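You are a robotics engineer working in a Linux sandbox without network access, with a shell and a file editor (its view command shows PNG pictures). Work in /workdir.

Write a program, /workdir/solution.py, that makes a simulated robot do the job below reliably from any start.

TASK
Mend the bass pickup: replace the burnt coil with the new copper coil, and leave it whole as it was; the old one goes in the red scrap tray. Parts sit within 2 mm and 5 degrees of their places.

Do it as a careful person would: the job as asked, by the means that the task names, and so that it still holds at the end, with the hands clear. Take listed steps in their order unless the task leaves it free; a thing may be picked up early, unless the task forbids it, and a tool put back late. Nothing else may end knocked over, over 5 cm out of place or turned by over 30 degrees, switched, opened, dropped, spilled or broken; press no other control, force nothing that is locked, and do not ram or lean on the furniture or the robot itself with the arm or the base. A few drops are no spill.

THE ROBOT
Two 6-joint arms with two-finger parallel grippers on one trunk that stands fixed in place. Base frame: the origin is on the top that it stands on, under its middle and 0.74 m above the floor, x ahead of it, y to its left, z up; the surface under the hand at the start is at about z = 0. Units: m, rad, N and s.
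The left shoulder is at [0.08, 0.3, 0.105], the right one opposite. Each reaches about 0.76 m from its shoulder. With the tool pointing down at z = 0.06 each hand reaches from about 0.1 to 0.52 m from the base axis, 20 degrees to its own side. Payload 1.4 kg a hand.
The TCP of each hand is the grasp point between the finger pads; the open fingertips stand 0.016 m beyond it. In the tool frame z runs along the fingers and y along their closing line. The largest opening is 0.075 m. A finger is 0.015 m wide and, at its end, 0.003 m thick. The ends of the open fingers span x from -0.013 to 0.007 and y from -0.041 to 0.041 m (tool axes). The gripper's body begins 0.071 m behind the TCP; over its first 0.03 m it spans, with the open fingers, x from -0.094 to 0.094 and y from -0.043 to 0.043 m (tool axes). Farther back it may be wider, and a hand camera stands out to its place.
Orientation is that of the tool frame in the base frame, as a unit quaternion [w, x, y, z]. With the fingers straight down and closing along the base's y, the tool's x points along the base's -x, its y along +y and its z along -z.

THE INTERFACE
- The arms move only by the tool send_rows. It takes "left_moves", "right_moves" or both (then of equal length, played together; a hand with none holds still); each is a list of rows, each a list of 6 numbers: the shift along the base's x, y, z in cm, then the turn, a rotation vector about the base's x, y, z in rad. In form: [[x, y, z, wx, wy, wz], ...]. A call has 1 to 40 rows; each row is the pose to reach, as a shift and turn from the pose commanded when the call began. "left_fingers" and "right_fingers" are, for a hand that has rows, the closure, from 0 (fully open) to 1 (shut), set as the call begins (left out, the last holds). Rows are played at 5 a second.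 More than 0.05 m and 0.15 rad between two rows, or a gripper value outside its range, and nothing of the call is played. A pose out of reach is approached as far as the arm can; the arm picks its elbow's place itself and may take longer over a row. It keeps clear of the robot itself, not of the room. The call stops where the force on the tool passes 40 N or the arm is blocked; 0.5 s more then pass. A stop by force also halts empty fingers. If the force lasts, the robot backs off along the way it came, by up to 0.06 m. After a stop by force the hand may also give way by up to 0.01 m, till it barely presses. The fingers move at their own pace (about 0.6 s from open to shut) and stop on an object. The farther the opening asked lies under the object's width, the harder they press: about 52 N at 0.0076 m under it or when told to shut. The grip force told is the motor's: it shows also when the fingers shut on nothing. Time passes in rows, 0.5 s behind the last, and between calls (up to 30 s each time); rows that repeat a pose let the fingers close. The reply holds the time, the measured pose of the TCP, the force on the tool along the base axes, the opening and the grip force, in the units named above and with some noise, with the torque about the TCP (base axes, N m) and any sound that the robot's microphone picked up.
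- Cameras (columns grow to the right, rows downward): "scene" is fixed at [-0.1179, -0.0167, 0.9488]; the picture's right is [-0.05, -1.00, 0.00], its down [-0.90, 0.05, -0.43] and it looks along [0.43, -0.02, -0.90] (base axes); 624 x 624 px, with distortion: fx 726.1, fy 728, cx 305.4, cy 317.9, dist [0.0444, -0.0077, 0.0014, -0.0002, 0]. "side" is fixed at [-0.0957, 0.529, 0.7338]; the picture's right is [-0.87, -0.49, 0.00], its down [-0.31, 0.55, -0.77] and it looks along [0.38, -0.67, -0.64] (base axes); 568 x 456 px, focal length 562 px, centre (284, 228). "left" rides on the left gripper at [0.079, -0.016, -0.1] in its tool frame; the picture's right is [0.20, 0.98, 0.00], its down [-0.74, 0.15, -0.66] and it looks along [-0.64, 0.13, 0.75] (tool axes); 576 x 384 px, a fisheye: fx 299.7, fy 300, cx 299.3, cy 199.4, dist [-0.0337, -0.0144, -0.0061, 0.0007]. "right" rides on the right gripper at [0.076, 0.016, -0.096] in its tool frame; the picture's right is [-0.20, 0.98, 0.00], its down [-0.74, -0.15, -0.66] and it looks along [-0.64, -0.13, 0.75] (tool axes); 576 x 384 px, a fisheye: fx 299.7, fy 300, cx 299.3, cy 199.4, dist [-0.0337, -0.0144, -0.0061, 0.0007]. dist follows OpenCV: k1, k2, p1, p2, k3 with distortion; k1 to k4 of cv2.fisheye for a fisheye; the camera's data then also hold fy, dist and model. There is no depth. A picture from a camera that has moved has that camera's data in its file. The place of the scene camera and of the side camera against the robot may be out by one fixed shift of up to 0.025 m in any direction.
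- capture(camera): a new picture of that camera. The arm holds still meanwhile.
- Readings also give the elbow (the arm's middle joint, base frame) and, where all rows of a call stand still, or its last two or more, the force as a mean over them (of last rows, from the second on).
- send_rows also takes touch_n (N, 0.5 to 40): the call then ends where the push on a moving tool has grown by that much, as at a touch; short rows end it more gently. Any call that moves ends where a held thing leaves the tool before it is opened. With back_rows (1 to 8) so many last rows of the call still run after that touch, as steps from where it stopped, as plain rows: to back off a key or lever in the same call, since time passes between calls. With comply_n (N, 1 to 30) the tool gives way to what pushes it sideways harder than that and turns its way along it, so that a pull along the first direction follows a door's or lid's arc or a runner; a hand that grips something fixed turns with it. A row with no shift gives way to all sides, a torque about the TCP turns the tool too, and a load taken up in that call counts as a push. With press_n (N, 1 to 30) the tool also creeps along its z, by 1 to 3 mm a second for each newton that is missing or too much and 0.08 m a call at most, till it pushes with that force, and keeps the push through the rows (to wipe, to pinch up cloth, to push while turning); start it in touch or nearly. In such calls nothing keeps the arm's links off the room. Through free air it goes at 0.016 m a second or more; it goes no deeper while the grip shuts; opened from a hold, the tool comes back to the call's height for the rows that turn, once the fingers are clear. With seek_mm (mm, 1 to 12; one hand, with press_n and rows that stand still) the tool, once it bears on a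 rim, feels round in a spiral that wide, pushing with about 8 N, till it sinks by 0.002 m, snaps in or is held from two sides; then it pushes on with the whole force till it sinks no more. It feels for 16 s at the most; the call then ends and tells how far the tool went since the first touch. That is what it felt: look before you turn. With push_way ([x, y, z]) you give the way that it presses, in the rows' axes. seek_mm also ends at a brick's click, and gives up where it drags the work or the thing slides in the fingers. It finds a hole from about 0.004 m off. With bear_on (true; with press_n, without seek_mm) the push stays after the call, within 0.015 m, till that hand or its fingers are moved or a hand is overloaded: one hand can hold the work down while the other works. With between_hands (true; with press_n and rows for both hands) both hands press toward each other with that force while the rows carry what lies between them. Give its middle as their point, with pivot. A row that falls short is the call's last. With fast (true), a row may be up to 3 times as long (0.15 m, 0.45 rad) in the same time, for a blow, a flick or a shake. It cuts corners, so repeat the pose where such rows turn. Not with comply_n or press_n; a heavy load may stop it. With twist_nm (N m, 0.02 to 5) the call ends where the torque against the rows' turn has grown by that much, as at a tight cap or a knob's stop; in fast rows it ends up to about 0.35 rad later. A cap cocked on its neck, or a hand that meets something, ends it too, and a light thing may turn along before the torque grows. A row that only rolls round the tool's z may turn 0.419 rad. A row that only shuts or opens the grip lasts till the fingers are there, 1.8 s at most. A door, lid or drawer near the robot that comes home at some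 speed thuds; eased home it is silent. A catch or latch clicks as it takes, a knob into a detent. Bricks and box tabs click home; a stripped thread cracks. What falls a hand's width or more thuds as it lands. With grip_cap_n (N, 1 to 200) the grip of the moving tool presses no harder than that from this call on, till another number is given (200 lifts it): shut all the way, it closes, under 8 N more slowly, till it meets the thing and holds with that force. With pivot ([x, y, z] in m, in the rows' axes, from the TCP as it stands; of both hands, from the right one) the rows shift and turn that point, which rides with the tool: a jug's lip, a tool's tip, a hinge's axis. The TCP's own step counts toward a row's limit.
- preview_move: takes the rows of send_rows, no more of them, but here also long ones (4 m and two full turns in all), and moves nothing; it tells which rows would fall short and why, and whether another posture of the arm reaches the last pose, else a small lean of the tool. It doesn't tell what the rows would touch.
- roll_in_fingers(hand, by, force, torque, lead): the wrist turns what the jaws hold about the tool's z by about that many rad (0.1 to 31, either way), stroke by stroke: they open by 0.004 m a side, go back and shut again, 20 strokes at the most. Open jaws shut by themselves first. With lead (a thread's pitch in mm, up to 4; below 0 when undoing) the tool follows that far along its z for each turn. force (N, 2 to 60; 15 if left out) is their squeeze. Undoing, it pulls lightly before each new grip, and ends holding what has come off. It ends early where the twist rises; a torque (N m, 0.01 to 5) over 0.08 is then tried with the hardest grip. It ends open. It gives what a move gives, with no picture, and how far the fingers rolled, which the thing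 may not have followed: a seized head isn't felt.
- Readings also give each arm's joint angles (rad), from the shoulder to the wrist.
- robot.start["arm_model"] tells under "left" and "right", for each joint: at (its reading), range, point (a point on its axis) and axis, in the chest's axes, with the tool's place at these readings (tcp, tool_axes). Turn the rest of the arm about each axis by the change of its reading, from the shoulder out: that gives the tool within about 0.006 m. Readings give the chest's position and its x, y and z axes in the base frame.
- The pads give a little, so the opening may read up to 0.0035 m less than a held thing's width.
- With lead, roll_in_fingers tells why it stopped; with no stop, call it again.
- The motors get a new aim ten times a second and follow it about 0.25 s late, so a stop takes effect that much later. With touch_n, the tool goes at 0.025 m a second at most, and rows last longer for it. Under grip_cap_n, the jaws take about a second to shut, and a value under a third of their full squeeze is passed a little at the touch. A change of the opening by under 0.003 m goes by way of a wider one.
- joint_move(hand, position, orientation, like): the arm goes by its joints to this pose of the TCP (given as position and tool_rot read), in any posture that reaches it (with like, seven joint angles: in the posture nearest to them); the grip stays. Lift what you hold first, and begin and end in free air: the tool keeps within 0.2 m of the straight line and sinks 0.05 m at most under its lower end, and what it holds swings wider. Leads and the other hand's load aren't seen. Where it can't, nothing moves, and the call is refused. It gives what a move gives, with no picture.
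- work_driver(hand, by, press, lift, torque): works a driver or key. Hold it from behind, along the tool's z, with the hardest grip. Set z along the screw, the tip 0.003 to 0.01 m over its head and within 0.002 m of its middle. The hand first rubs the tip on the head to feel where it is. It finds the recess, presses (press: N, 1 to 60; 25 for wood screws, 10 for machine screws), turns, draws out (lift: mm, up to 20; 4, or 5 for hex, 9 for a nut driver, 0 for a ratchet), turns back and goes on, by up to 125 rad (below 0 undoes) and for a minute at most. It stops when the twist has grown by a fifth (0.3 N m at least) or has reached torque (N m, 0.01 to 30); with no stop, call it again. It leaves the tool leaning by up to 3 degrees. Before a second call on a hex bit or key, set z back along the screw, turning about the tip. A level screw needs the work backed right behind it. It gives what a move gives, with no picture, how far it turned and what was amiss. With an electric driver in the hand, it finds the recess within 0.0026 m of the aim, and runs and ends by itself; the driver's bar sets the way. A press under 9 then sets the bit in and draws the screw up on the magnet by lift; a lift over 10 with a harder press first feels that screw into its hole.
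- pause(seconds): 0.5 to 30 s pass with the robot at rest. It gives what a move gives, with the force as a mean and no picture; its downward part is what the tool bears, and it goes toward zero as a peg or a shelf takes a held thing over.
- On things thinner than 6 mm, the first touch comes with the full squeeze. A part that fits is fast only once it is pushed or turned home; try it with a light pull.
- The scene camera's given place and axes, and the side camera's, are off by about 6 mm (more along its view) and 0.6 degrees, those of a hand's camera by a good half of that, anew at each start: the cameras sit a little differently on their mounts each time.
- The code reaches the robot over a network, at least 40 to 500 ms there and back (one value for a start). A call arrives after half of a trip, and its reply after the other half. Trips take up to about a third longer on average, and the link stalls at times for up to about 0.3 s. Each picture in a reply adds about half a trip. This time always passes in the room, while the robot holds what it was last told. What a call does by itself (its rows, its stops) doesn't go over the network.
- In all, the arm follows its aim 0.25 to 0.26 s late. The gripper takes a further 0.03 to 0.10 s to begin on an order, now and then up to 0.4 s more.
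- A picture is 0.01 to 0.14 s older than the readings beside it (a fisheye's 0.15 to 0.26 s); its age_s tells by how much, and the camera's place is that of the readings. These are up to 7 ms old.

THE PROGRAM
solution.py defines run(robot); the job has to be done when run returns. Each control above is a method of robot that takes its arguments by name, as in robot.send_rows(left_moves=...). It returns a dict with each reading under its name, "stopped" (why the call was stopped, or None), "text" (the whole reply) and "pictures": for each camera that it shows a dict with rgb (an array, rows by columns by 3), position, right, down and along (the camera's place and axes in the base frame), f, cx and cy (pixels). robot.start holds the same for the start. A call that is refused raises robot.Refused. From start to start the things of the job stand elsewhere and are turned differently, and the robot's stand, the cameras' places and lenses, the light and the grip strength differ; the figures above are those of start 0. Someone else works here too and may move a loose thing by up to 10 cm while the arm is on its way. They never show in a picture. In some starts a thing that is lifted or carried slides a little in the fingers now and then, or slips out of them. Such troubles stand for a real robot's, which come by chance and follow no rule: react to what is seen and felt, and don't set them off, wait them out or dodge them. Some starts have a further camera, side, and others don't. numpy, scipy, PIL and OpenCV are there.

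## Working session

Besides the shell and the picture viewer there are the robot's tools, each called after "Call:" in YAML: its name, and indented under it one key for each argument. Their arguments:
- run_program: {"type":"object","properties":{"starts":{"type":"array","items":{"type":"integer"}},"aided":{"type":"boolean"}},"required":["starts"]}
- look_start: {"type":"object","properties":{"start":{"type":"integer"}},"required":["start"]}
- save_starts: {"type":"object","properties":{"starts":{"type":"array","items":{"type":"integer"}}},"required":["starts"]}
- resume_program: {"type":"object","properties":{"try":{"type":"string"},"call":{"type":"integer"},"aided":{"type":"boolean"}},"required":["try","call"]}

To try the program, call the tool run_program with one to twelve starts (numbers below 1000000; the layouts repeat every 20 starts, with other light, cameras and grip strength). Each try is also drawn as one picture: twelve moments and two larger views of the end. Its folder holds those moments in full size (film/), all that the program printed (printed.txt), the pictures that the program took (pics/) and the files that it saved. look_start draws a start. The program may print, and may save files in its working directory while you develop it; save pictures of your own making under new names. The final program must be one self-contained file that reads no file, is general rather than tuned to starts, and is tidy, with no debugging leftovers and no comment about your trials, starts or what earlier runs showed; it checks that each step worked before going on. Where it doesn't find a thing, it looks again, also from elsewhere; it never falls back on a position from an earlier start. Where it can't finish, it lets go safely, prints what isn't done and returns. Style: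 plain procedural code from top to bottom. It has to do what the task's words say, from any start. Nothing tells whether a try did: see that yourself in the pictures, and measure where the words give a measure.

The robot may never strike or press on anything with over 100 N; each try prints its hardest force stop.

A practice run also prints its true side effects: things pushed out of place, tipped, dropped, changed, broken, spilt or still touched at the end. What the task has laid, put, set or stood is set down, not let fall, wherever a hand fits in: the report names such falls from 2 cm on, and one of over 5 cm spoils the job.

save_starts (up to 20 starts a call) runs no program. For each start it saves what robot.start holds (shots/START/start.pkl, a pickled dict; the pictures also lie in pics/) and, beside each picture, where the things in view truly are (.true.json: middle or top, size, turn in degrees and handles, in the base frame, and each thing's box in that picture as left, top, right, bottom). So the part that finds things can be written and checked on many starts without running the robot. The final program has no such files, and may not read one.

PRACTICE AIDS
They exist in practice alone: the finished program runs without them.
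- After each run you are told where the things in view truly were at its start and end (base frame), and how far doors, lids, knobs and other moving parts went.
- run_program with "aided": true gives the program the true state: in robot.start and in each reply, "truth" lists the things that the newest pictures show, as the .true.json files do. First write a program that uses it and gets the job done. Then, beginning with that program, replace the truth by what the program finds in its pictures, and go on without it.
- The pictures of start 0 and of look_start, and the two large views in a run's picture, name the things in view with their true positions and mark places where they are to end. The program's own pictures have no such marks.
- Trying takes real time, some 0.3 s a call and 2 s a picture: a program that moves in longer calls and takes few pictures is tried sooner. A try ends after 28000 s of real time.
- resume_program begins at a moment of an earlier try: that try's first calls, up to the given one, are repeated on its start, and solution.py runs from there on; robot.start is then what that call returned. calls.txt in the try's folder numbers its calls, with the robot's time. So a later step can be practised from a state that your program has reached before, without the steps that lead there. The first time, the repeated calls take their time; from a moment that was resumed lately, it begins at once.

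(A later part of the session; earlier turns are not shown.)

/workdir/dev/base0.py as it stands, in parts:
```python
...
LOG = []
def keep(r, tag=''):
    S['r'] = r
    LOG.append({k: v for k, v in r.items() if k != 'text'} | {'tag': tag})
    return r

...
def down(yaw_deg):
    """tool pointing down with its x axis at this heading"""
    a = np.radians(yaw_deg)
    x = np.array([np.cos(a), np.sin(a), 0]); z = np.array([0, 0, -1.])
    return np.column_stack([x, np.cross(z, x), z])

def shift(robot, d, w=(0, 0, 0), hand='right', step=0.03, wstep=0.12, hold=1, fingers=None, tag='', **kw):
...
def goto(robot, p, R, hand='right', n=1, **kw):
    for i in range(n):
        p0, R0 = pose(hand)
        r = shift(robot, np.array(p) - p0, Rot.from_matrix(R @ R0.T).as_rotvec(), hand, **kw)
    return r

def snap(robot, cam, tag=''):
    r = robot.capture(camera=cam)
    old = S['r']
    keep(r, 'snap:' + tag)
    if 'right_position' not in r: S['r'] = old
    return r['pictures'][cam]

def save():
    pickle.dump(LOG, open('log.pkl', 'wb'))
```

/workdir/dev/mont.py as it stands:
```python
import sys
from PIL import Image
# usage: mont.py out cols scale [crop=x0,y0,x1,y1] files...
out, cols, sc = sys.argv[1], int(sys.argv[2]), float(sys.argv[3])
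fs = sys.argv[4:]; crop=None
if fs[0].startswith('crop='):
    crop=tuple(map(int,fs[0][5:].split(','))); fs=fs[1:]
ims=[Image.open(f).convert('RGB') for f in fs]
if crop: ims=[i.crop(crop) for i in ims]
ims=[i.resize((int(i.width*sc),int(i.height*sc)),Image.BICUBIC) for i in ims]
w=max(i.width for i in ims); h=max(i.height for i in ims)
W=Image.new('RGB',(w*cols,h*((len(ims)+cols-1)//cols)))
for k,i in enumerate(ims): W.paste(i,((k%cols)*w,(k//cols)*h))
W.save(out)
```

```bash
cd /workdir; grep -v "name'" runs/003_start0/printed.txt | grep -v '^left\|^chest' | head -50| cut -c1-220; ls runs/003_start0/pics/*right.png;  python dev/mont.py /tmp/a.png 4 2 crop=180,0,430,260 $(ls runs/003_start0/pics/*right.png | tail -n +2)
```

```text
 t=1.6 d=[-68.8  44.   48.3] w=[-0.6 -1.  20.5] -> p=[ 336.9 -247.1  168.4] rv=[  1.1   0.3 -71.1] F=[3.5, 0.3, 2.2] gap=0.075 gf=0.1 stop=None
 t=4.7 d=[-67.9 132.1 -68.4] w=[-1.1 -0.3 71.1] -> p=[ 260.7 -117.6  103.7] rv=[-0.2  0.2  0.2] F=[0.7, 1.4, 1.2] gap=0.075 gf=0.1 stop=None
 t=5.7 d=[ 8.3  2.6 -3.7] w=[ 0.2 -0.2 -0.2] -> p=[ 264.6 -116.9   99.8] rv=[-0.5  0.2  0.5] F=[-2.4, -1.4, -1.0] gap=0.075 gf=0.1 stop=None
 t=6.9 d=[  4.4   1.9 -49.8] w=[ 0.5 -0.2 -0.5] -> p=[ 271.4 -110.6   54.1] rv=[ 0.4 -0.7  0.2] F=[0.1, 0.8, 1.2] gap=0.049 gf=0.0 stop=None
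 t=8.0 d=[-2.4 -4.4 -4.1] w=[-0.4  0.7 -0.2] -> p=[ 270.2 -116.1   48.6] rv=[-0.1 -0.2 -0.2] F=[1.0, 1.7, 0.8] gap=0.049 gf=0.0 stop=None
 t=11.0 d=[0. 0. 0.] w=[0. 0. 0.] -> p=[ 269.5 -116.1   48.5] rv=[ 0.   0.  -0.2] F=[-0.9, 1.4, 3.0] gap=0.0269 gf=19.8 stop=None
 t=14.4 d=[ 0.  0. 60.] w=[0. 0. 0.] -> p=[ 268.8 -117.7   92.8] rv=[-1.1  1.  -0.2] F=[-0.7, 0.5, -2.9] gap=0.026 gf=19.6 stop=None
 t=16.3 d=[90.2  2.7 17.2] w=[ 1.1 -1.   0.2] -> p=[ 360.8 -113.7  122.3] rv=[ 1.4 -1.9 -0.2] F=[-3.8, -1.1, -2.9] gap=0.026 gf=19.7 stop=None
 t=17.7 d=[ -1.8  -1.3 -82.3] w=[-1.4  1.9  0.2] -> p=[ 358.1 -114.9   46.4] rv=[-0.3  0.3  0.2] F=[-0.7, 1.1, 0.6] gap=0.026 gf=19.7 stop=None
 t=20.2 d=[  0.   0. -30.] w=[0. 0. 0.] -> p=[ 360.1 -113.2   24.4] rv=[-0.2 -0.   0.2] F=[0.1, 2.5, 5.3] gap=0.026 gf=19.6 stop=None
time: 20.2
right_position: [0.3601, -0.1132, 0.0244]
right_tool_rot: [0.001, 0.708, -0.706, 0.001]
right_wrist_force: [0.1, 2.5, 5.3]
right_wrist_torque: [-0.22, 0.12, -0.06]
right_finger_gap: 0.026
right_grasp_force: 19.6
right_joint angles: [0.656, 0.464, 0.0, 1.655, 1.023, 1.573, -0.918]
right_elbow: [0.1691, -0.2161, 0.3409]
right joints allow a turn about the tool's z of: [3.142, -1.047]
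 t=21.8 d=[0. 0. 0.] w=[0. 0. 0.] -> p=[ 361.1 -112.8   18.4] rv=[ 0.1 -0.2  0.3] F=[-0.5, 0.3, 1.5] gap=0.049 gf=0.1 stop=None
 t=23.3 d=[ 0.  0. 80.] w=[0. 0. 0.] -> p=[ 358.8 -115.6   78.8] rv=[-1.   1.3  0.3] F=[-0.6, 1.1, -2.0] gap=0.049 gf=0.0 stop=None
 t=24.9 d=[-89.8   0.6  21.2] w=[ 1.  -1.3 -0.3] -> p=[ 275.8 -112.7  108.5] rv=[ 0.5 -0.3  1. ] F=[1.6, 2.2, 0.7] gap=0.049 gf=0.2 stop=None
 t=26.0 d=[-6.8 -2.3 -8.5] w=[-0.5  0.3 -1. ] -> p=[ 266.  -119.9   99.2] rv=[-0.9  0.9 -0.3] F=[2.7, 1.4, 0.9] gap=0.049 gf=0.1 stop=None
 t=29.8 d=[  3.    4.9 -19.2] w=[ -0.   -1.4 -89.7] -> p=[ 264.5 -111.4   84.5] rv=[ -1.1  -0.7 -88.9] F=[1.5, 2.0, 1.4] gap=0.075 gf=0.0 stop=None
 t=30.8 d=[ 4.5 -3.6 -4.5] w=[ 1.1 -0.2 -1.1] -> p=[ 269.7 -116.7   77.6] rv=[ -0.6  -0.6 -90.7] F=[2.4, 2.0, 1.2] gap=0.075 gf=0.0 stop=None
 t=34.7 d=[-0.7  1.7  2.4] w=[ 0.6  0.6 90.7] -> p=[ 274.6 -115.9   78.9] rv=[ 0.1  0.2 -2.4] F=[3.1, 1.5, 1.6] gap=0.0446 gf=0.0 stop=None
 t=35.7 d=[-5.6  0.9  1.1] w=[-0.1 -0.2  2.4] -> p=[ 267.7 -115.3   78.5] rv=[-0.2  0.5  0.5] F=[3.7, 2.4, -0.2] gap=0.0446 gf=0.1 stop=None
 t=36.8 d=[  1.3   0.3 -18.5] w=[ 0.2 -0.5 -0.5] -> p=[ 265.9 -117.    62.9] rv=[-0.   0.3  0.4] F=[1.6, 2.1, 1.3] gap=0.0446 gf=0.2 stop=None
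 t=37.8 d=[ 3.1  2.  -2.9] w=[-0.  -0.3 -0.4] -> p=[ 268.8 -114.6   62.2] rv=[ 0.6 -0.3  0.4] F=[0.5, 0.1, 1.0] gap=0.0446 gf=0.1 stop=None
 t=41.5 d=[0. 0. 0.] w=[0. 0. 0.] -> p=[ 268.1 -114.4   62.1] rv=[ 0.7 -0.1  0.4] F=[0.4, 1.0, 1.8] gap=0.0175 gf=18.4 stop=None
 t=44.5 d=[ 0.  0. 50.] w=[0. 0. 0.] -> p=[ 268.5 -114.    98. ] rv=[-0.1  0.6  0.4] F=[1.2, -0.4, -3.8] gap=0.0173 gf=18.2 stop=None
runs/003_start0/pics/000_right.png
runs/003_start0/pics/007_right.png
runs/003_start0/pics/010_right.png
runs/003_start0/pics/012_right.png
runs/003_start0/pics/022_right.png
runs/003_start0/pics/026_right.png
runs/003_start0/pics/032_right.png
runs/003_start0/pics/035_right.png
runs/003_start0/pics/037_right.png
```

View /tmp/a.png

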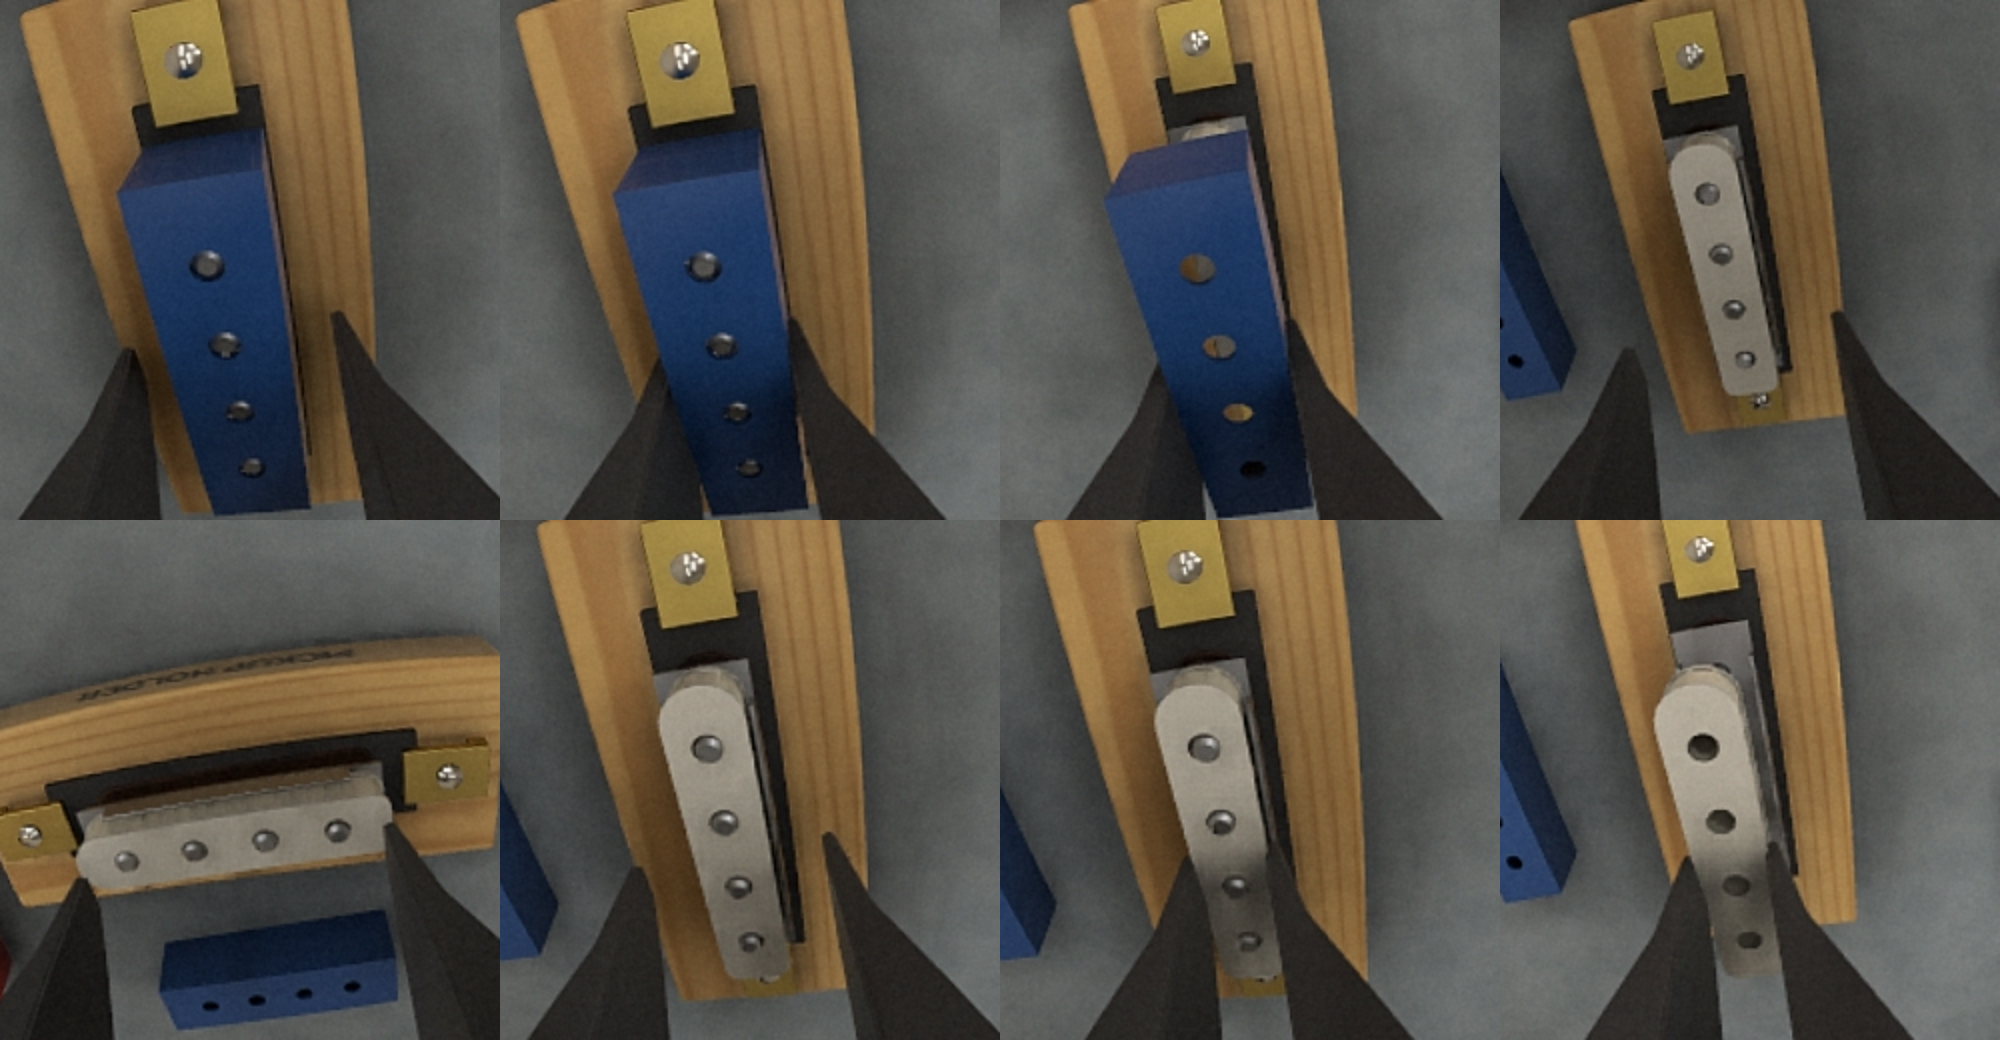

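```bash
cd /workdir; cat > dev/e3.py <<'EOF'
def tr():
    for t in LOG[-1].get('truth', []):
        if not any(k in t['name'] for k in ('valve','knob','jewel','fuse','plug','scrap','ampl','copper')): print('   ', t['name'], t['centre'], t['yaw'], t['tilt'])

def put(robot, p, z):
    goto(robot, [p[0], p[1], 0.11], down(270))
    goto(robot, [p[0], p[1], z + 0.015], down(270))
    shift(robot, [0,0,-0.04], step=0.004, touch_n=5)
    shift(robot, [0,0,0], fingers=0.5, hold=3)
    shift(robot, [0,0,0.03])
    snap(robot, 'right'); tr()
    shift(robot, [0,0,0.06])

def run(robot):
    keep(robot.start)
    c = np.array([0.269, -0.115, 0.0])
    put(robot, [0.36, 0.0], 0.025)
    for name, z, p in (('screen', 0.0535, [0.27, 0.04]), ('burnt', 0.043, [0.21, 0.04])):
        goto(robot, c + [0, 0, 0.10], down(270), n=1)
        goto(robot, c + [0, 0, 0.085], down(180), n=2, fingers=0.0)
        snap(robot, 'right'); tr()
        goto(robot, c + [0, 0, 0.085], down(270), n=2, fingers=0.4)
        snap(robot, 'right')
        goto(robot, c + [0, 0, z], down(270), n=3)
        snap(robot, 'right')
        shift(robot, [0,0,0], fingers=1.0, hold=5, grip_cap_n=20)
        snap(robot, 'right')
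        shift(robot, [0,0,0.05], step=0.005)
        snap(robot, 'right'); tr()
        put(robot, p, 0.02)
    goto(robot, c + [0, 0, 0.10], down(270), n=1)
    goto(robot, c + [0, 0, 0.075], down(270), n=2)
    snap(robot, 'right'); tr()
    goto(robot, c + [0, 0, 0.08], down(180), n=2, fingers=0.0)
    snap(robot, 'right'); tr()
    snap(robot, 'scene')
    save()
EOF
cat dev/base0.py dev/e3.py > solution.py
```

```text
(no output)
```

Call:
resume_program:
  try: "003_start0"
  call: 29
  aided: true

```text
start 0: the program ran to its end; ended at 131 s after 59 calls; force stops 0; side effects: none; picture: runs/004_start0/film.png
truly, at the start (base frame, m): copper coil middle [0.146, -0.047, 0.006], turned 101.0 degrees; white taped coil middle [0.269, -0.115, 0.044], turned -90.0 degrees; blue pickup cover middle [0.269, -0.115, 0.039], turned -90.0 degrees; scrap top [0.284, -0.275, 0.004], turned 0.0 degrees; valve shield middle [0.379, 0.275, 0.03], turned -90.0 degrees; valve shield middle [0.439, 0.275, 0.03], turned -90.0 degrees; valve shield middle [0.379, 0.219, 0.03], turned -90.0 degrees; green pilot jewel middle [0.319, 0.275, 0.009], turned -90.0 degrees; valve shield middle [0.379, 0.163, 0.03], turned -90.0 degrees; red scrap tray middle [0.284, -0.275, 0.013], turned 0.0 degrees; pointer knob middle [0.259, 0.275, 0.008], turned -100.0 degrees; red fuse cap middle [0.319, 0.163, 0.01], turned -90.0 degrees; pointer knob middle [0.259, 0.219, 0.008], turned -145.0 degrees; red patch plug middle [0.31, -0.422, 0.007], turned -90.0 degrees; pointer knob middle [0.259, 0.163, 0.008], turned -60.0 degrees; pointer knob middle [0.199, 0.275, 0.008], turned -70.0 degrees
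truly, at the end (base frame, m): copper coil middle [0.146, -0.047, 0.006], turned 101.0 degrees; steel screen middle [0.269, 0.042, 0.004], turned -88.0 degrees; white taped coil middle [0.36, -0.002, 0.007], turned -89.0 degrees; blue pickup cover middle [0.361, -0.112, 0.014], turned -87.0 degrees; burnt coil middle [0.21, 0.041, 0.006], turned -88.0 degrees; scrap top [0.284, -0.275, 0.004], turned 0.0 degrees; valve shield middle [0.379, 0.275, 0.03], turned -90.0 degrees; valve shield middle [0.439, 0.275, 0.03], turned -90.0 degrees; valve shield middle [0.379, 0.219, 0.03], turned -90.0 degrees; green pilot jewel middle [0.319, 0.275, 0.009], turned -90.0 degrees; valve shield middle [0.379, 0.163, 0.03], turned -90.0 degrees; pointer knob middle [0.259, 0.275, 0.008], turned -100.0 degrees; red scrap tray middle [0.284, -0.275, 0.013], turned 0.0 degrees; red fuse cap middle [0.319, 0.163, 0.01], turned -90.0 degrees; pointer knob middle [0.259, 0.219, 0.008], turned -145.0 degrees; pointer knob middle [0.259, 0.163, 0.008], turned -60.0 degrees
 gap=0.02 gf=17.0 stop=None
    steel screen [0.269, 0.042, 0.004] -88.0 0
    white taped coil [0.36, -0.002, 0.007] -89.0 0
    blue pickup cover [0.361, -0.112, 0.014] -87.0 0
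    burnt coil [0.267, -0.119, 0.063] -89.0 0
 t=112.5 d=[-56.1 157.9  34.7] w=[ 1.7 -1.4  0.6] -> p=[214.   42.  123.5] rv=[ 1.9 -1.1  1.6] F=[-1.5, -6.7, -3.1] gap=0.02 gf=17.7 stop=None
 t=114.0 d=[ -4.   -2.  -88.5] w=[-1.9  1.1 -1.6] -> p=[209.9  40.2  40.6] rv=[-0.7 -0.2 -0.2] F=[1.0, 0.0, 1.0] gap=0.02 gf=17.5 stop=None
 t=116.8 d=[  0.   0. -40.] w=[0. 0. 0.] -> p=[210.1  40.7  20.4] rv=[-0.2 -0.3 -0.5] F=[0.1, -2.0, 1.8] gap=0.02 gf=16.8 stop=stopped in row 10 (right hand): the force on the tool changed by as much as was asked; the commanded pose now lies on the row's line, as far along as the tool got
 t=118.4 d=[0. 0. 0.] w=[0. 0. 0.] -> p=[211.4  39.4  21.1] rv=[-0.6 -0.8 -0.4] F=[-1.7, -2.5, -0.5] gap=0.037 gf=0.1 stop=None
 t=119.4 d=[ 0.  0. 30.] w=[0. 0. 0.] -> p=[211.7  38.1  42.2] rv=[-1.9 -0.4 -0.3] F=[0.2, -1.4, -1.7] gap=0.037 gf=0.0 stop=None
    steel screen [0.269, 0.042, 0.004] -88.0 0
    white taped coil [0.36, -0.002, 0.007] -89.0 0
    blue pickup cover [0.361, -0.112, 0.014] -87.0 0
    burnt coil [0.21, 0.041, 0.006] -88.0 0
 t=120.9 d=[ 0.  0. 60.] w=[0. 0. 0.] -> p=[213.4  40.1  99.9] rv=[-1.9 -0.3 -0.5] F=[-0.7, -0.5, -2.5] gap=0.037 gf=0.0 stop=None
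 t=122.9 d=[ 5.560e+01 -1.551e+02  1.000e-01] w=[1.9 0.3 0.5] -> p=[ 265.6 -117.5  108.1] rv=[-0.8  0.5 -1.3] F=[2.6, 3.0, 0.2] gap=0.037 gf=0.1 stop=None
 t=124.2 d=[  3.4   2.5 -33.1] w=[ 0.8 -0.5  1.3] -> p=[ 268.4 -114.7   79.6] rv=[ 0.6 -0.4  0.3] F=[1.0, 2.7, 1.0] gap=0.037 gf=0.1 stop=None
 t=125.2 d=[ 0.6 -0.3 -4.6] w=[-0.6  0.4 -0.3] -> p=[ 268.8 -114.2   78.6] rv=[ 0.6 -0.5  0.5] F=[0.2, 0.4, 1.3] gap=0.037 gf=0.2 stop=None
    steel screen [0.269, 0.042, 0.004] -88.0 0
    white taped coil [0.36, -0.002, 0.007] -89.0 0
    blue pickup cover [0.361, -0.112, 0.014] -87.0 0
    burnt coil [0.21, 0.041, 0.006] -88.0 0
 t=129.0 d=[ 0.2 -0.8  1.4] w=[ -0.1   0.9 -90.5] -> p=[ 269.8 -114.6   71.9] rv=[ -0.5   0.  -88.4] F=[3.8, 3.0, 1.1] gap=0.075 gf=0.0 stop=None
 t=130.1 d=[-0.8 -0.4  8.1] w=[ 0.3 -0.3 -1.6] -> p=[ 270.3 -113.1   78.4] rv=[  0.7  -0.2 -90.3] F=[1.1, 1.9, -0.8] gap=0.075 gf=0.1 stop=None
    steel screen [0.269, 0.042, 0.004] -88.0 0
    white taped coil [0.36, -0.002, 0.007] -89.0 0
    blue pickup cover [0.361, -0.112, 0.014] -87.0 0
    burnt coil [0.21, 0.041, 0.006] -88.0 0
```

```bash
cd /workdir; ls runs/004_start0/pics/*right.png | tr '\n' ' ';  python dev/mont.py /tmp/a.png 4 2 crop=180,0,430,250 $(ls runs/004_start0/pics/*right.png | tail -n 15)
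```

```text
runs/004_start0/pics/045_right.png runs/004_start0/pics/051_right.png runs/004_start0/pics/055_right.png runs/004_start0/pics/059_right.png runs/004_start0/pics/062_right.png runs/004_start0/pics/064_right.png runs/004_start0/pics/072_right.png runs/004_start0/pics/078_right.png runs/004_start0/pics/082_right.png runs/004_start0/pics/086_right.png runs/004_start0/pics/089_right.png runs/004_start0/pics/091_right.png runs/004_start0/pics/098_right.png runs/004_start0/pics/104_right.png runs/004_start0/pics/108_right.png 
```

View /tmp/a.png

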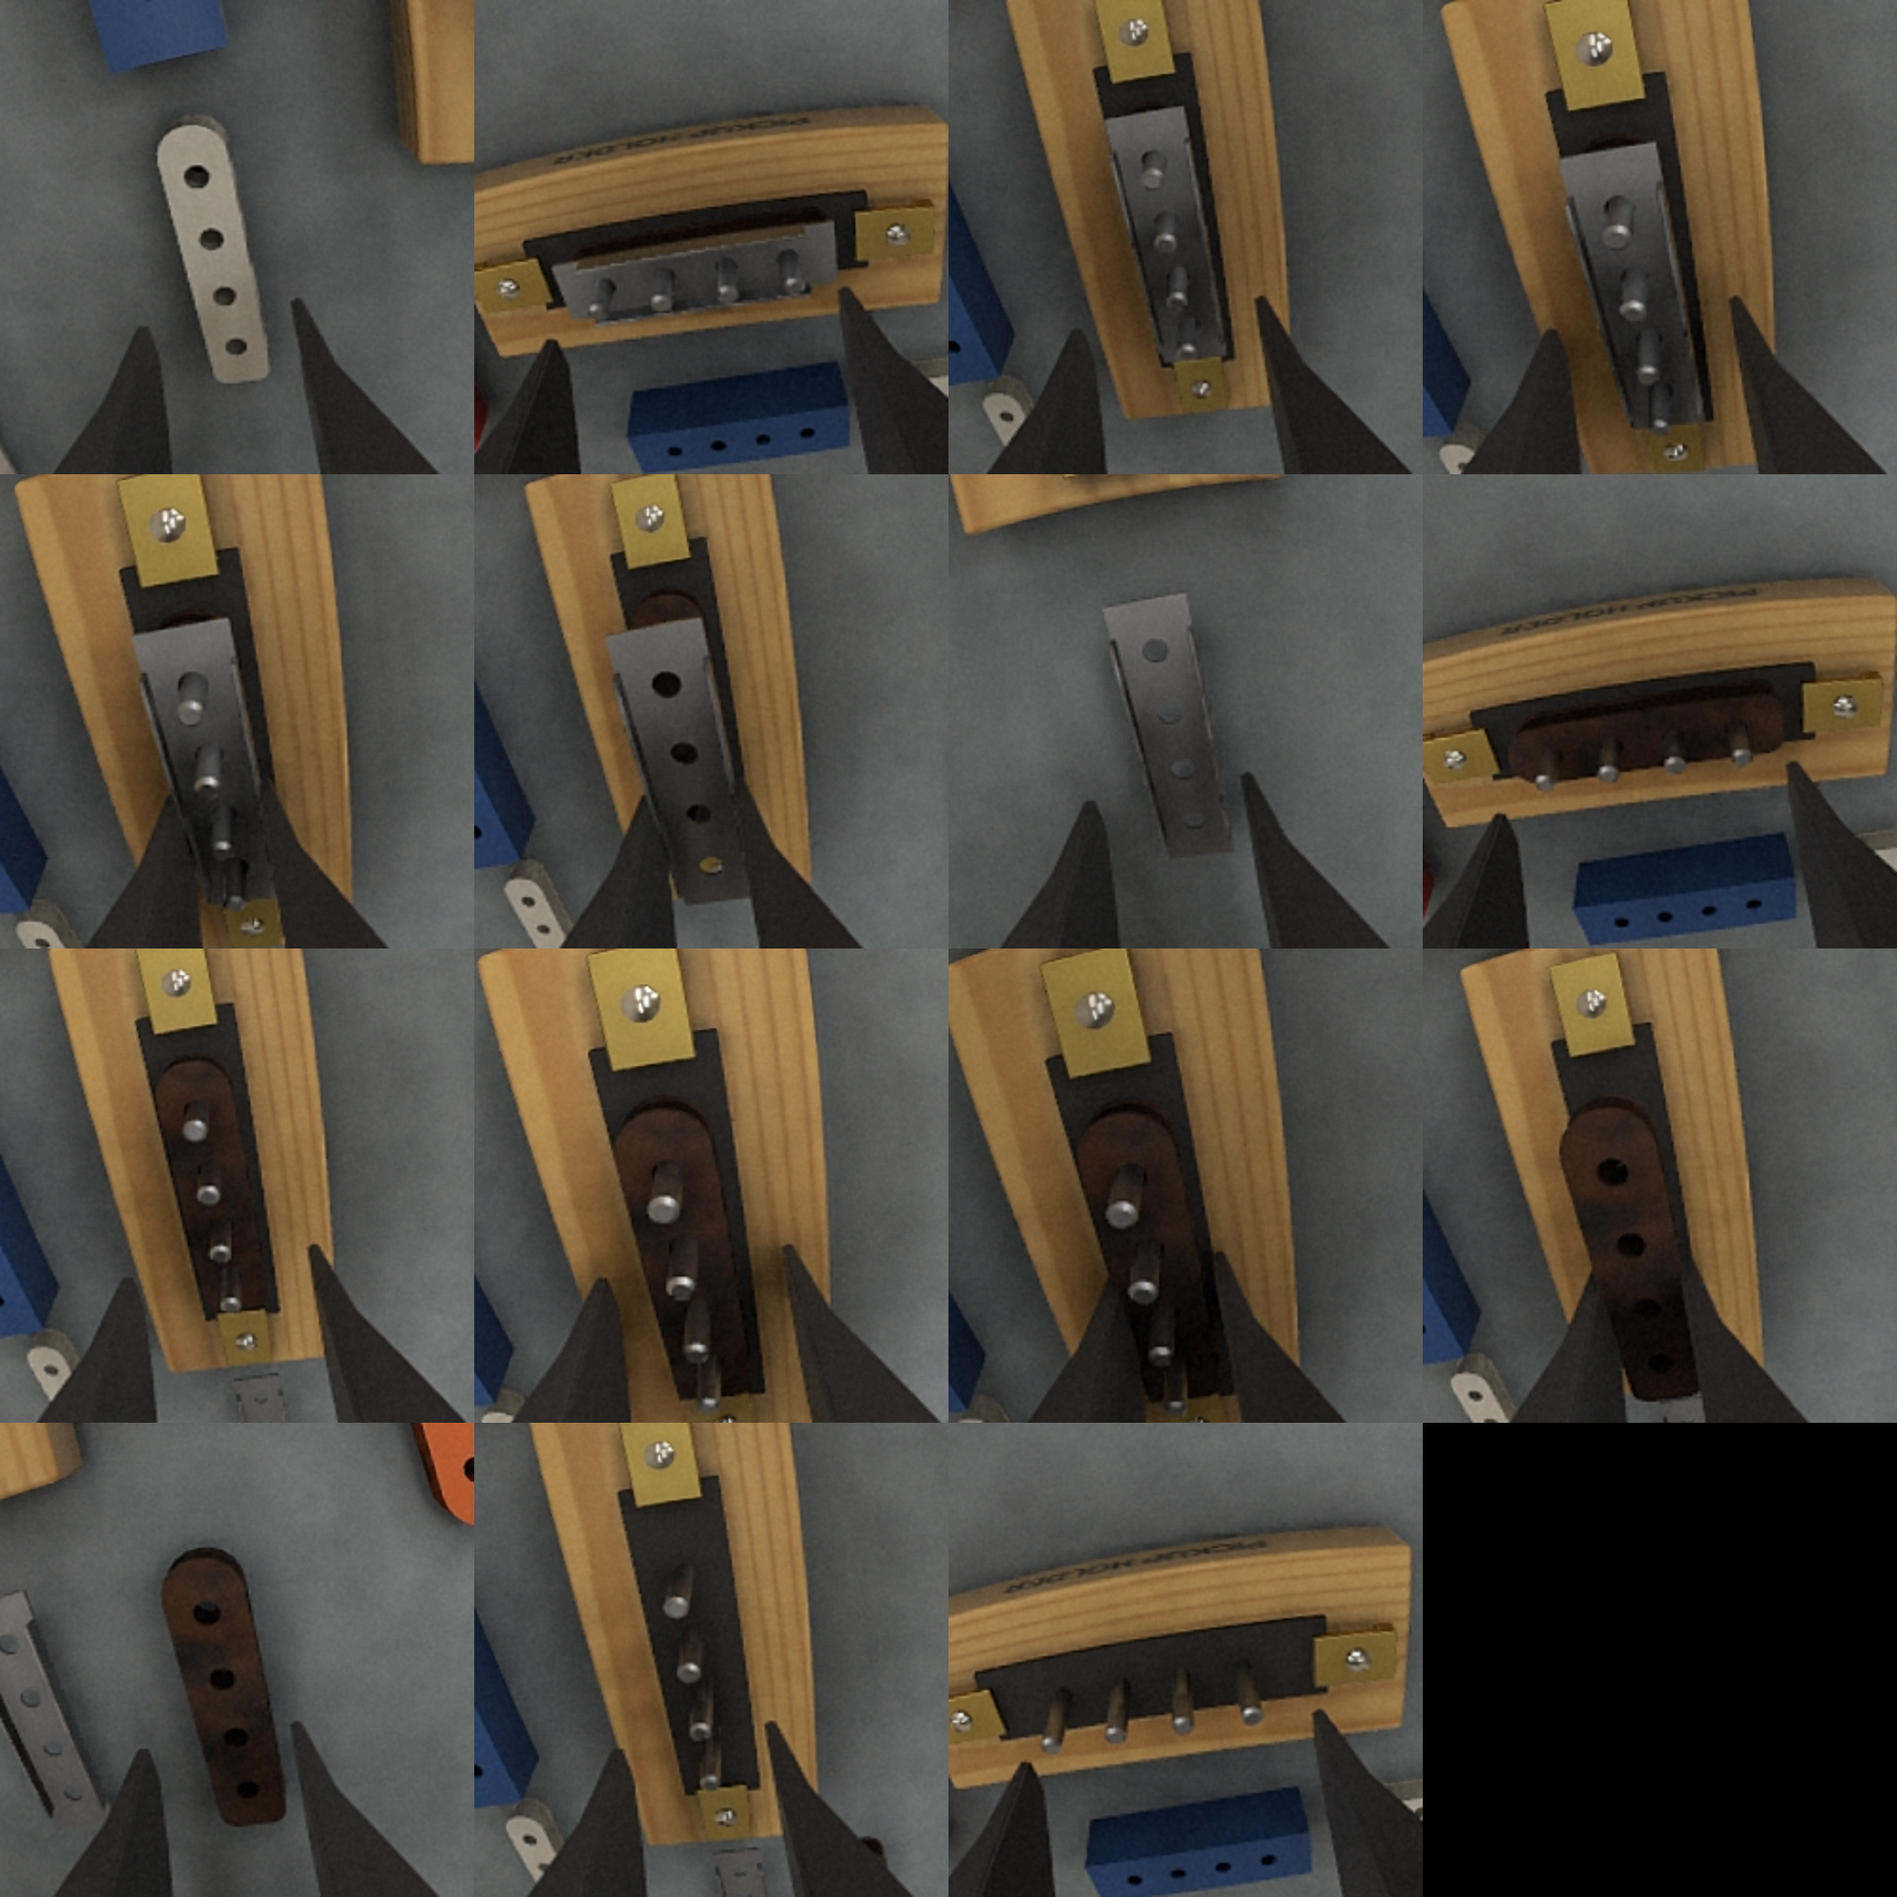

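```bash
cd /workdir; cat > dev/kin0.py <<'EOF'
import pickle, numpy as np
from scipy.spatial.transform import Rotation as Rot
np.set_printoptions(precision=2,suppress=True,linewidth=180)
st=pickle.load(open('shots/0/start.pkl','rb'))
m=st['arm_model']['right']
def fk(q):
    R=np.eye(3);t=np.zeros(3)
    for j in (0,1,3,4,5,6):
        a=np.array(m['axis'][j]);a/=np.linalg.norm(a);p=np.array(m['point'][j])
        Rj=Rot.from_rotvec(a*(q[j]-m['at'][j])).as_matrix()
        t=t+R@(p-Rj@p);R=R@Rj
    return R@np.array(m['tcp'])+t+[0,0,0.105], R@np.array(m['tool_axes']).T
for f in ('runs/002_start0/log.pkl','runs/004_start0/log.pkl'):
  L=pickle.load(open(f,'rb'))
  for r in L[:22]:
    if 'right_position' in r:
        p,R=fk(r['right_joint angles']);q=r['right_tool_rot']
        Rr=Rot.from_quat([q[1],q[2],q[3],q[0]]).as_matrix()
        print((p-r['right_position'])*1e3,np.degrees(Rot.from_matrix(R@Rr.T).as_rotvec()),r['right_joint angles'])
    elif 'right' in r['pictures']:
        c=r['pictures']['right'];Rc=np.column_stack([c['right'],c['down'],c['along']])
        print('   cam in tool',Rr.T@(c['position']-L[L.index(r)-1]['right_position'] if False else c['position']-pl)*1e3,(Rr.T@Rc).ravel()*100, c['age_s'], r['taken'])
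    if 'right_position' in r: pl=np.array(r['right_position'])
EOF
python dev/kin0.py | head -36
```

```text
[-0.18  0.07 -0.29] [-0.02  0.1   0.05] [0.009, 0.452, 0.0, 1.286, 1.421, 1.557, 0.016]
[-0.07 -0.05 -0.41] [0.01 0.   0.02] [0.201, 0.211, 0.0, 1.414, 1.504, 1.557, -0.131]
[-0.12 -0.2   0.13] [-0.    0.02 -0.01] [0.846, 0.127, 0.0, 1.58, 1.443, 1.574, -0.719]
[ 0.06 -0.05  0.23] [ 0.07  0.02 -0.  ] [0.841, 0.129, 0.0, 1.58, 1.428, 1.574, -0.744]
[-0.16 -0.08 -0.39] [-0.18  0.02  0.01] [0.834, 0.152, 0.0, 1.58, 1.426, 1.574, -0.744]
   cam in tool [ 76.49  14.66 -96.22] [-20.26 -73.97 -64.18  97.92 -15.17 -13.42   0.18 -65.56  75.51] 0.218 
[-0.44  0.33 -0.13] [ 0.04 -0.01  0.15] [0.833, 0.15, 0.0, 1.747, 1.23, 1.573, -0.742]
[-0.16  0.19  0.23] [ 0.03 -0.02  0.12] [0.831, 0.15, 0.0, 1.761, 1.222, 1.573, -0.742]
   cam in tool [ 76.79  14.42 -95.93] [-20.1  -73.91 -64.29  97.95 -15.12 -13.25   0.07 -65.63  75.44] 0.237 
[-0.04 -0.25 -0.21] [-0.02  0.02 -0.06] [0.827, 0.157, 0.0, 1.845, 1.136, 1.573, -0.74]
[-0.04 -0.27 -0.26] [-0.13 -0.01  0.05] [0.829, 0.157, 0.0, 1.85, 1.124, 1.573, -0.74]
   cam in tool [ 76.83  14.27 -95.88] [-20.13 -73.96 -64.22  97.95 -15.08 -13.32   0.16 -65.59  75.48] 0.221 
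[ 0.07 -0.19 -0.09] [ 0.07  0.02 -0.04] [0.831, 0.157, 0.0, 1.799, 1.199, 1.573, -0.742]
[-0.35  0.13 -0.14] [ 0.06 -0.08 -0.  ] [0.634, 0.197, 0.0, 1.799, 1.171, 1.571, 0.606]
[-0.03  0.09 -0.22] [-0.01 -0.05  0.05] [0.634, 0.171, 0.0, 1.815, 1.152, 1.571, 0.637]
   cam in tool [ 74.87  14.99 -95.62] [-20.22 -73.79 -64.39  97.93 -15.2  -13.33   0.06 -65.75  75.34] 0.222 
[-0.14 -0.25 -0.64] [-0.1   0.13  0.  ] [0.831, 0.159, 0.0, 1.763, 1.23, 1.564, -0.747]
[-0.27  0.05 -0.16] [-0.11 -0.04  0.08] [0.85, 0.705, 0.0, 0.88, 1.497, 1.566, -0.735]
[0.05 0.25 0.08] [ 0.07 -0.03 -0.05] [0.853, 0.782, 0.0, 1.038, 1.34, 1.567, -0.717]
[ 0.26  0.05 -0.25] [ 0.04  0.02 -0.05] [0.853, 0.787, 0.0, 1.122, 1.246, 1.567, -0.717]
[ 0.37 -0.34 -0.23] [-0.01 -0.12 -0.06] [0.853, 0.787, 0.0, 1.122, 1.253, 1.569, -0.714]
[ 0.35 -0.24  0.36] [-0.02 -0.14 -0.06] [0.853, 0.787, 0.0, 1.025, 1.354, 1.569, -0.714]
   cam in tool [ 77.29  14.71 -96.43] [-20.21 -74.12 -64.01  97.93 -15.24 -13.26   0.07 -65.36  75.68] 0.219 
[-0.05 -0.24  0.37] [-0.05  0.   -0.06] [0.853, 0.792, 0.0, 0.846, 1.508, 1.569, -0.714]
[-0.22  0.32  0.11] [-0.02 -0.06  0.09] [0.84, 0.182, 0.0, 1.745, 1.262, 1.569, -0.724]
[-0.37 -0.07 -0.02] [-0.02  0.03  0.  ] [0.648, 0.197, 0.0, 1.763, 1.206, 1.583, 0.616]
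[-0.28  0.02  0.02] [-0.05 -0.02  0.06] [0.63, 0.176, 0.0, 1.801, 1.173, 1.583, 0.639]
   cam in tool [ 74.96  14.91 -95.92] [-20.3  -73.72 -64.44  97.93 -15.3  -13.34  -0.01 -65.81  75.3 ] 0.233 
[-0.39 -0.46  0.06] [ 0.    0.07 -0.02] [0.805, 0.169, 0.0, 1.798, 1.171, 1.562, -0.723]
[-0.25 -0.07  0.13] [ 0.03  0.02 -0.03] [0.831, 0.164, 0.0, 1.812, 1.171, 1.562, -0.745]
   cam in tool [ 77.18  14.79 -96.17] [-20.24 -73.88 -64.29  97.93 -15.22 -13.35   0.07 -65.66  75.42] 0.222 
[-0.36 -0.35 -0.45] [-0.05  0.1   0.08] [0.833, 0.161, 0.0, 1.911, 1.075, 1.564, -0.745]
[-0.18  0.13  0.03] [ 0.04 -0.05  0.03] [0.833, 0.161, 0.0, 1.92, 1.035, 1.564, -0.744]
[-0.67 -0.24 -0.46] [-0.2   0.11  0.19] [0.833, 0.182, 0.0, 1.922, 1.035, 1.566, -0.744]
   cam in tool [ 76.55  14.42 -96.25] [-20.09 -73.99 -64.2   97.96 -15.11 -13.24   0.1  -65.56  75.51] 0.208 
[-0.04 -0.34 -0.16] [-0.12  0.03  0.01] [0.833, 0.182, 0.0, 1.922, 1.035, 1.566, -0.738]
```

```bash
cd /workdir; cat > /tmp/t.py <<'EOF'
import pickle, numpy as np
from PIL import Image
from scipy.spatial.transform import Rotation as Rot
np.set_printoptions(precision=2,suppress=True,linewidth=180)
W=Image.new('RGB',(5*384,4*256))
for i in range(20):
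    r=pickle.load(open(f'shots/{i}/start.pkl','rb'))
    c=r['pictures']['right'];q=r['right_tool_rot']
    Rr=Rot.from_quat([q[1],q[2],q[3],q[0]]).as_matrix();Rc=np.column_stack([c['right'],c['down'],c['along']])
    print(i,Rr.T@(c['position']-r['right_position'])*1e3,np.degrees(Rot.from_matrix(Rr.T@Rc).as_euler('ZXZ')),c['rgb'].shape,c['f'],c.get('fy'),c['cx'],c['cy'],c.get('model'),c.get('dist'))
    W.paste(Image.fromarray(c['rgb']).resize((384,256)),((i%5)*384,(i//5)*256))
W.save('/tmp/a.png')
EOF
python /tmp/t.py
```

```text
0 [ 74.66  14.76 -95.92] [ -78.34   41.06 -179.98] (384, 576, 3) 299.7 300.0 299.3 199.4 fisheye [-0.03 -0.01 -0.01  0.  ]
1 [ 79.55  17.28 -99.59] [-78.36  40.98 179.85] (384, 576, 3) 299.7 300.0 299.3 199.4 fisheye [-0.03 -0.01 -0.01  0.  ]
2 [ 78.17  17.03 -99.3 ] [-78.21  41.13 179.96] (384, 576, 3) 299.7 300.0 299.3 199.4 fisheye [-0.03 -0.01 -0.01  0.  ]
3 [ 78.12  17.19 -99.15] [ -78.36   41.13 -179.87] (384, 576, 3) 299.7 300.0 299.3 199.4 fisheye [-0.03 -0.01 -0.01  0.  ]
4 [ 80.18  16.92 -99.64] [-78.39  40.98 179.94] (384, 576, 3) 299.7 300.0 299.3 199.4 fisheye [-0.03 -0.01 -0.01  0.  ]
5 [ 78.54  17.88 -99.39] [ -78.38   41.07 -179.9 ] (384, 576, 3) 299.7 300.0 299.3 199.4 fisheye [-0.03 -0.01 -0.01  0.  ]
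6 [ 77.93  15.88 -99.38] [-78.3   41.17 179.84] (384, 576, 3) 299.7 300.0 299.3 199.4 fisheye [-0.03 -0.01 -0.01  0.  ]
7 [ 79.27  17.61 -99.43] [-78.23  41.02 179.99] (384, 576, 3) 299.7 300.0 299.3 199.4 fisheye [-0.03 -0.01 -0.01  0.  ]
8 [ 77.84  17.49 -99.46] [ -78.39   40.99 -179.86] (384, 576, 3) 299.7 300.0 299.3 199.4 fisheye [-0.03 -0.01 -0.01  0.  ]
9 [ 78.19  15.54 -99.63] [ -78.23   41.   -179.98] (384, 576, 3) 299.7 300.0 299.3 199.4 fisheye [-0.03 -0.01 -0.01  0.  ]
10 [ 80.13  15.87 -99.5 ] [-78.17  41.   179.76] (384, 576, 3) 299.7 300.0 299.3 199.4 fisheye [-0.03 -0.01 -0.01  0.  ]
11 [ 78.3   16.44 -99.55] [-78.19  41.14 179.81] (384, 576, 3) 299.7 300.0 299.3 199.4 fisheye [-0.03 -0.01 -0.01  0.  ]
12 [ 78.82  17.54 -99.65] [ -78.41   41.05 -179.92] (384, 576, 3) 299.7 300.0 299.3 199.4 fisheye [-0.03 -0.01 -0.01  0.  ]
13 [ 78.82  17.64 -99.7 ] [-78.32  41.04 179.99] (384, 576, 3) 299.7 300.0 299.3 199.4 fisheye [-0.03 -0.01 -0.01  0.  ]
14 [ 77.9   17.13 -99.69] [ -78.34   41.09 -179.9 ] (384, 576, 3) 299.7 300.0 299.3 199.4 fisheye [-0.03 -0.01 -0.01  0.  ]
15 [ 77.34  16.1  -99.75] [ -78.35   41.03 -179.97] (384, 576, 3) 299.7 300.0 299.3 199.4 fisheye [-0.03 -0.01 -0.01  0.  ]
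16 [ 79.33  14.78 -99.83] [-78.31  40.89 179.94] (384, 576, 3) 299.7 300.0 299.3 199.4 fisheye [-0.03 -0.01 -0.01  0.  ]
17 [ 80.21  16.63 -99.52] [ -78.34   40.91 -179.93] (384, 576, 3) 299.7 300.0 299.3 199.4 fisheye [-0.03 -0.01 -0.01  0.  ]
18 [ 79.53  17.17 -99.69] [ -78.43   40.99 -179.93] (384, 576, 3) 299.7 300.0 299.3 199.4 fisheye [-0.03 -0.01 -0.01  0.  ]
19 [ 78.43  15.39 -99.67] [ -78.23   40.96 -179.95] (384, 576, 3) 299.7 300.0 299.3 199.4 fisheye [-0.03 -0.01 -0.01  0.  ]
```

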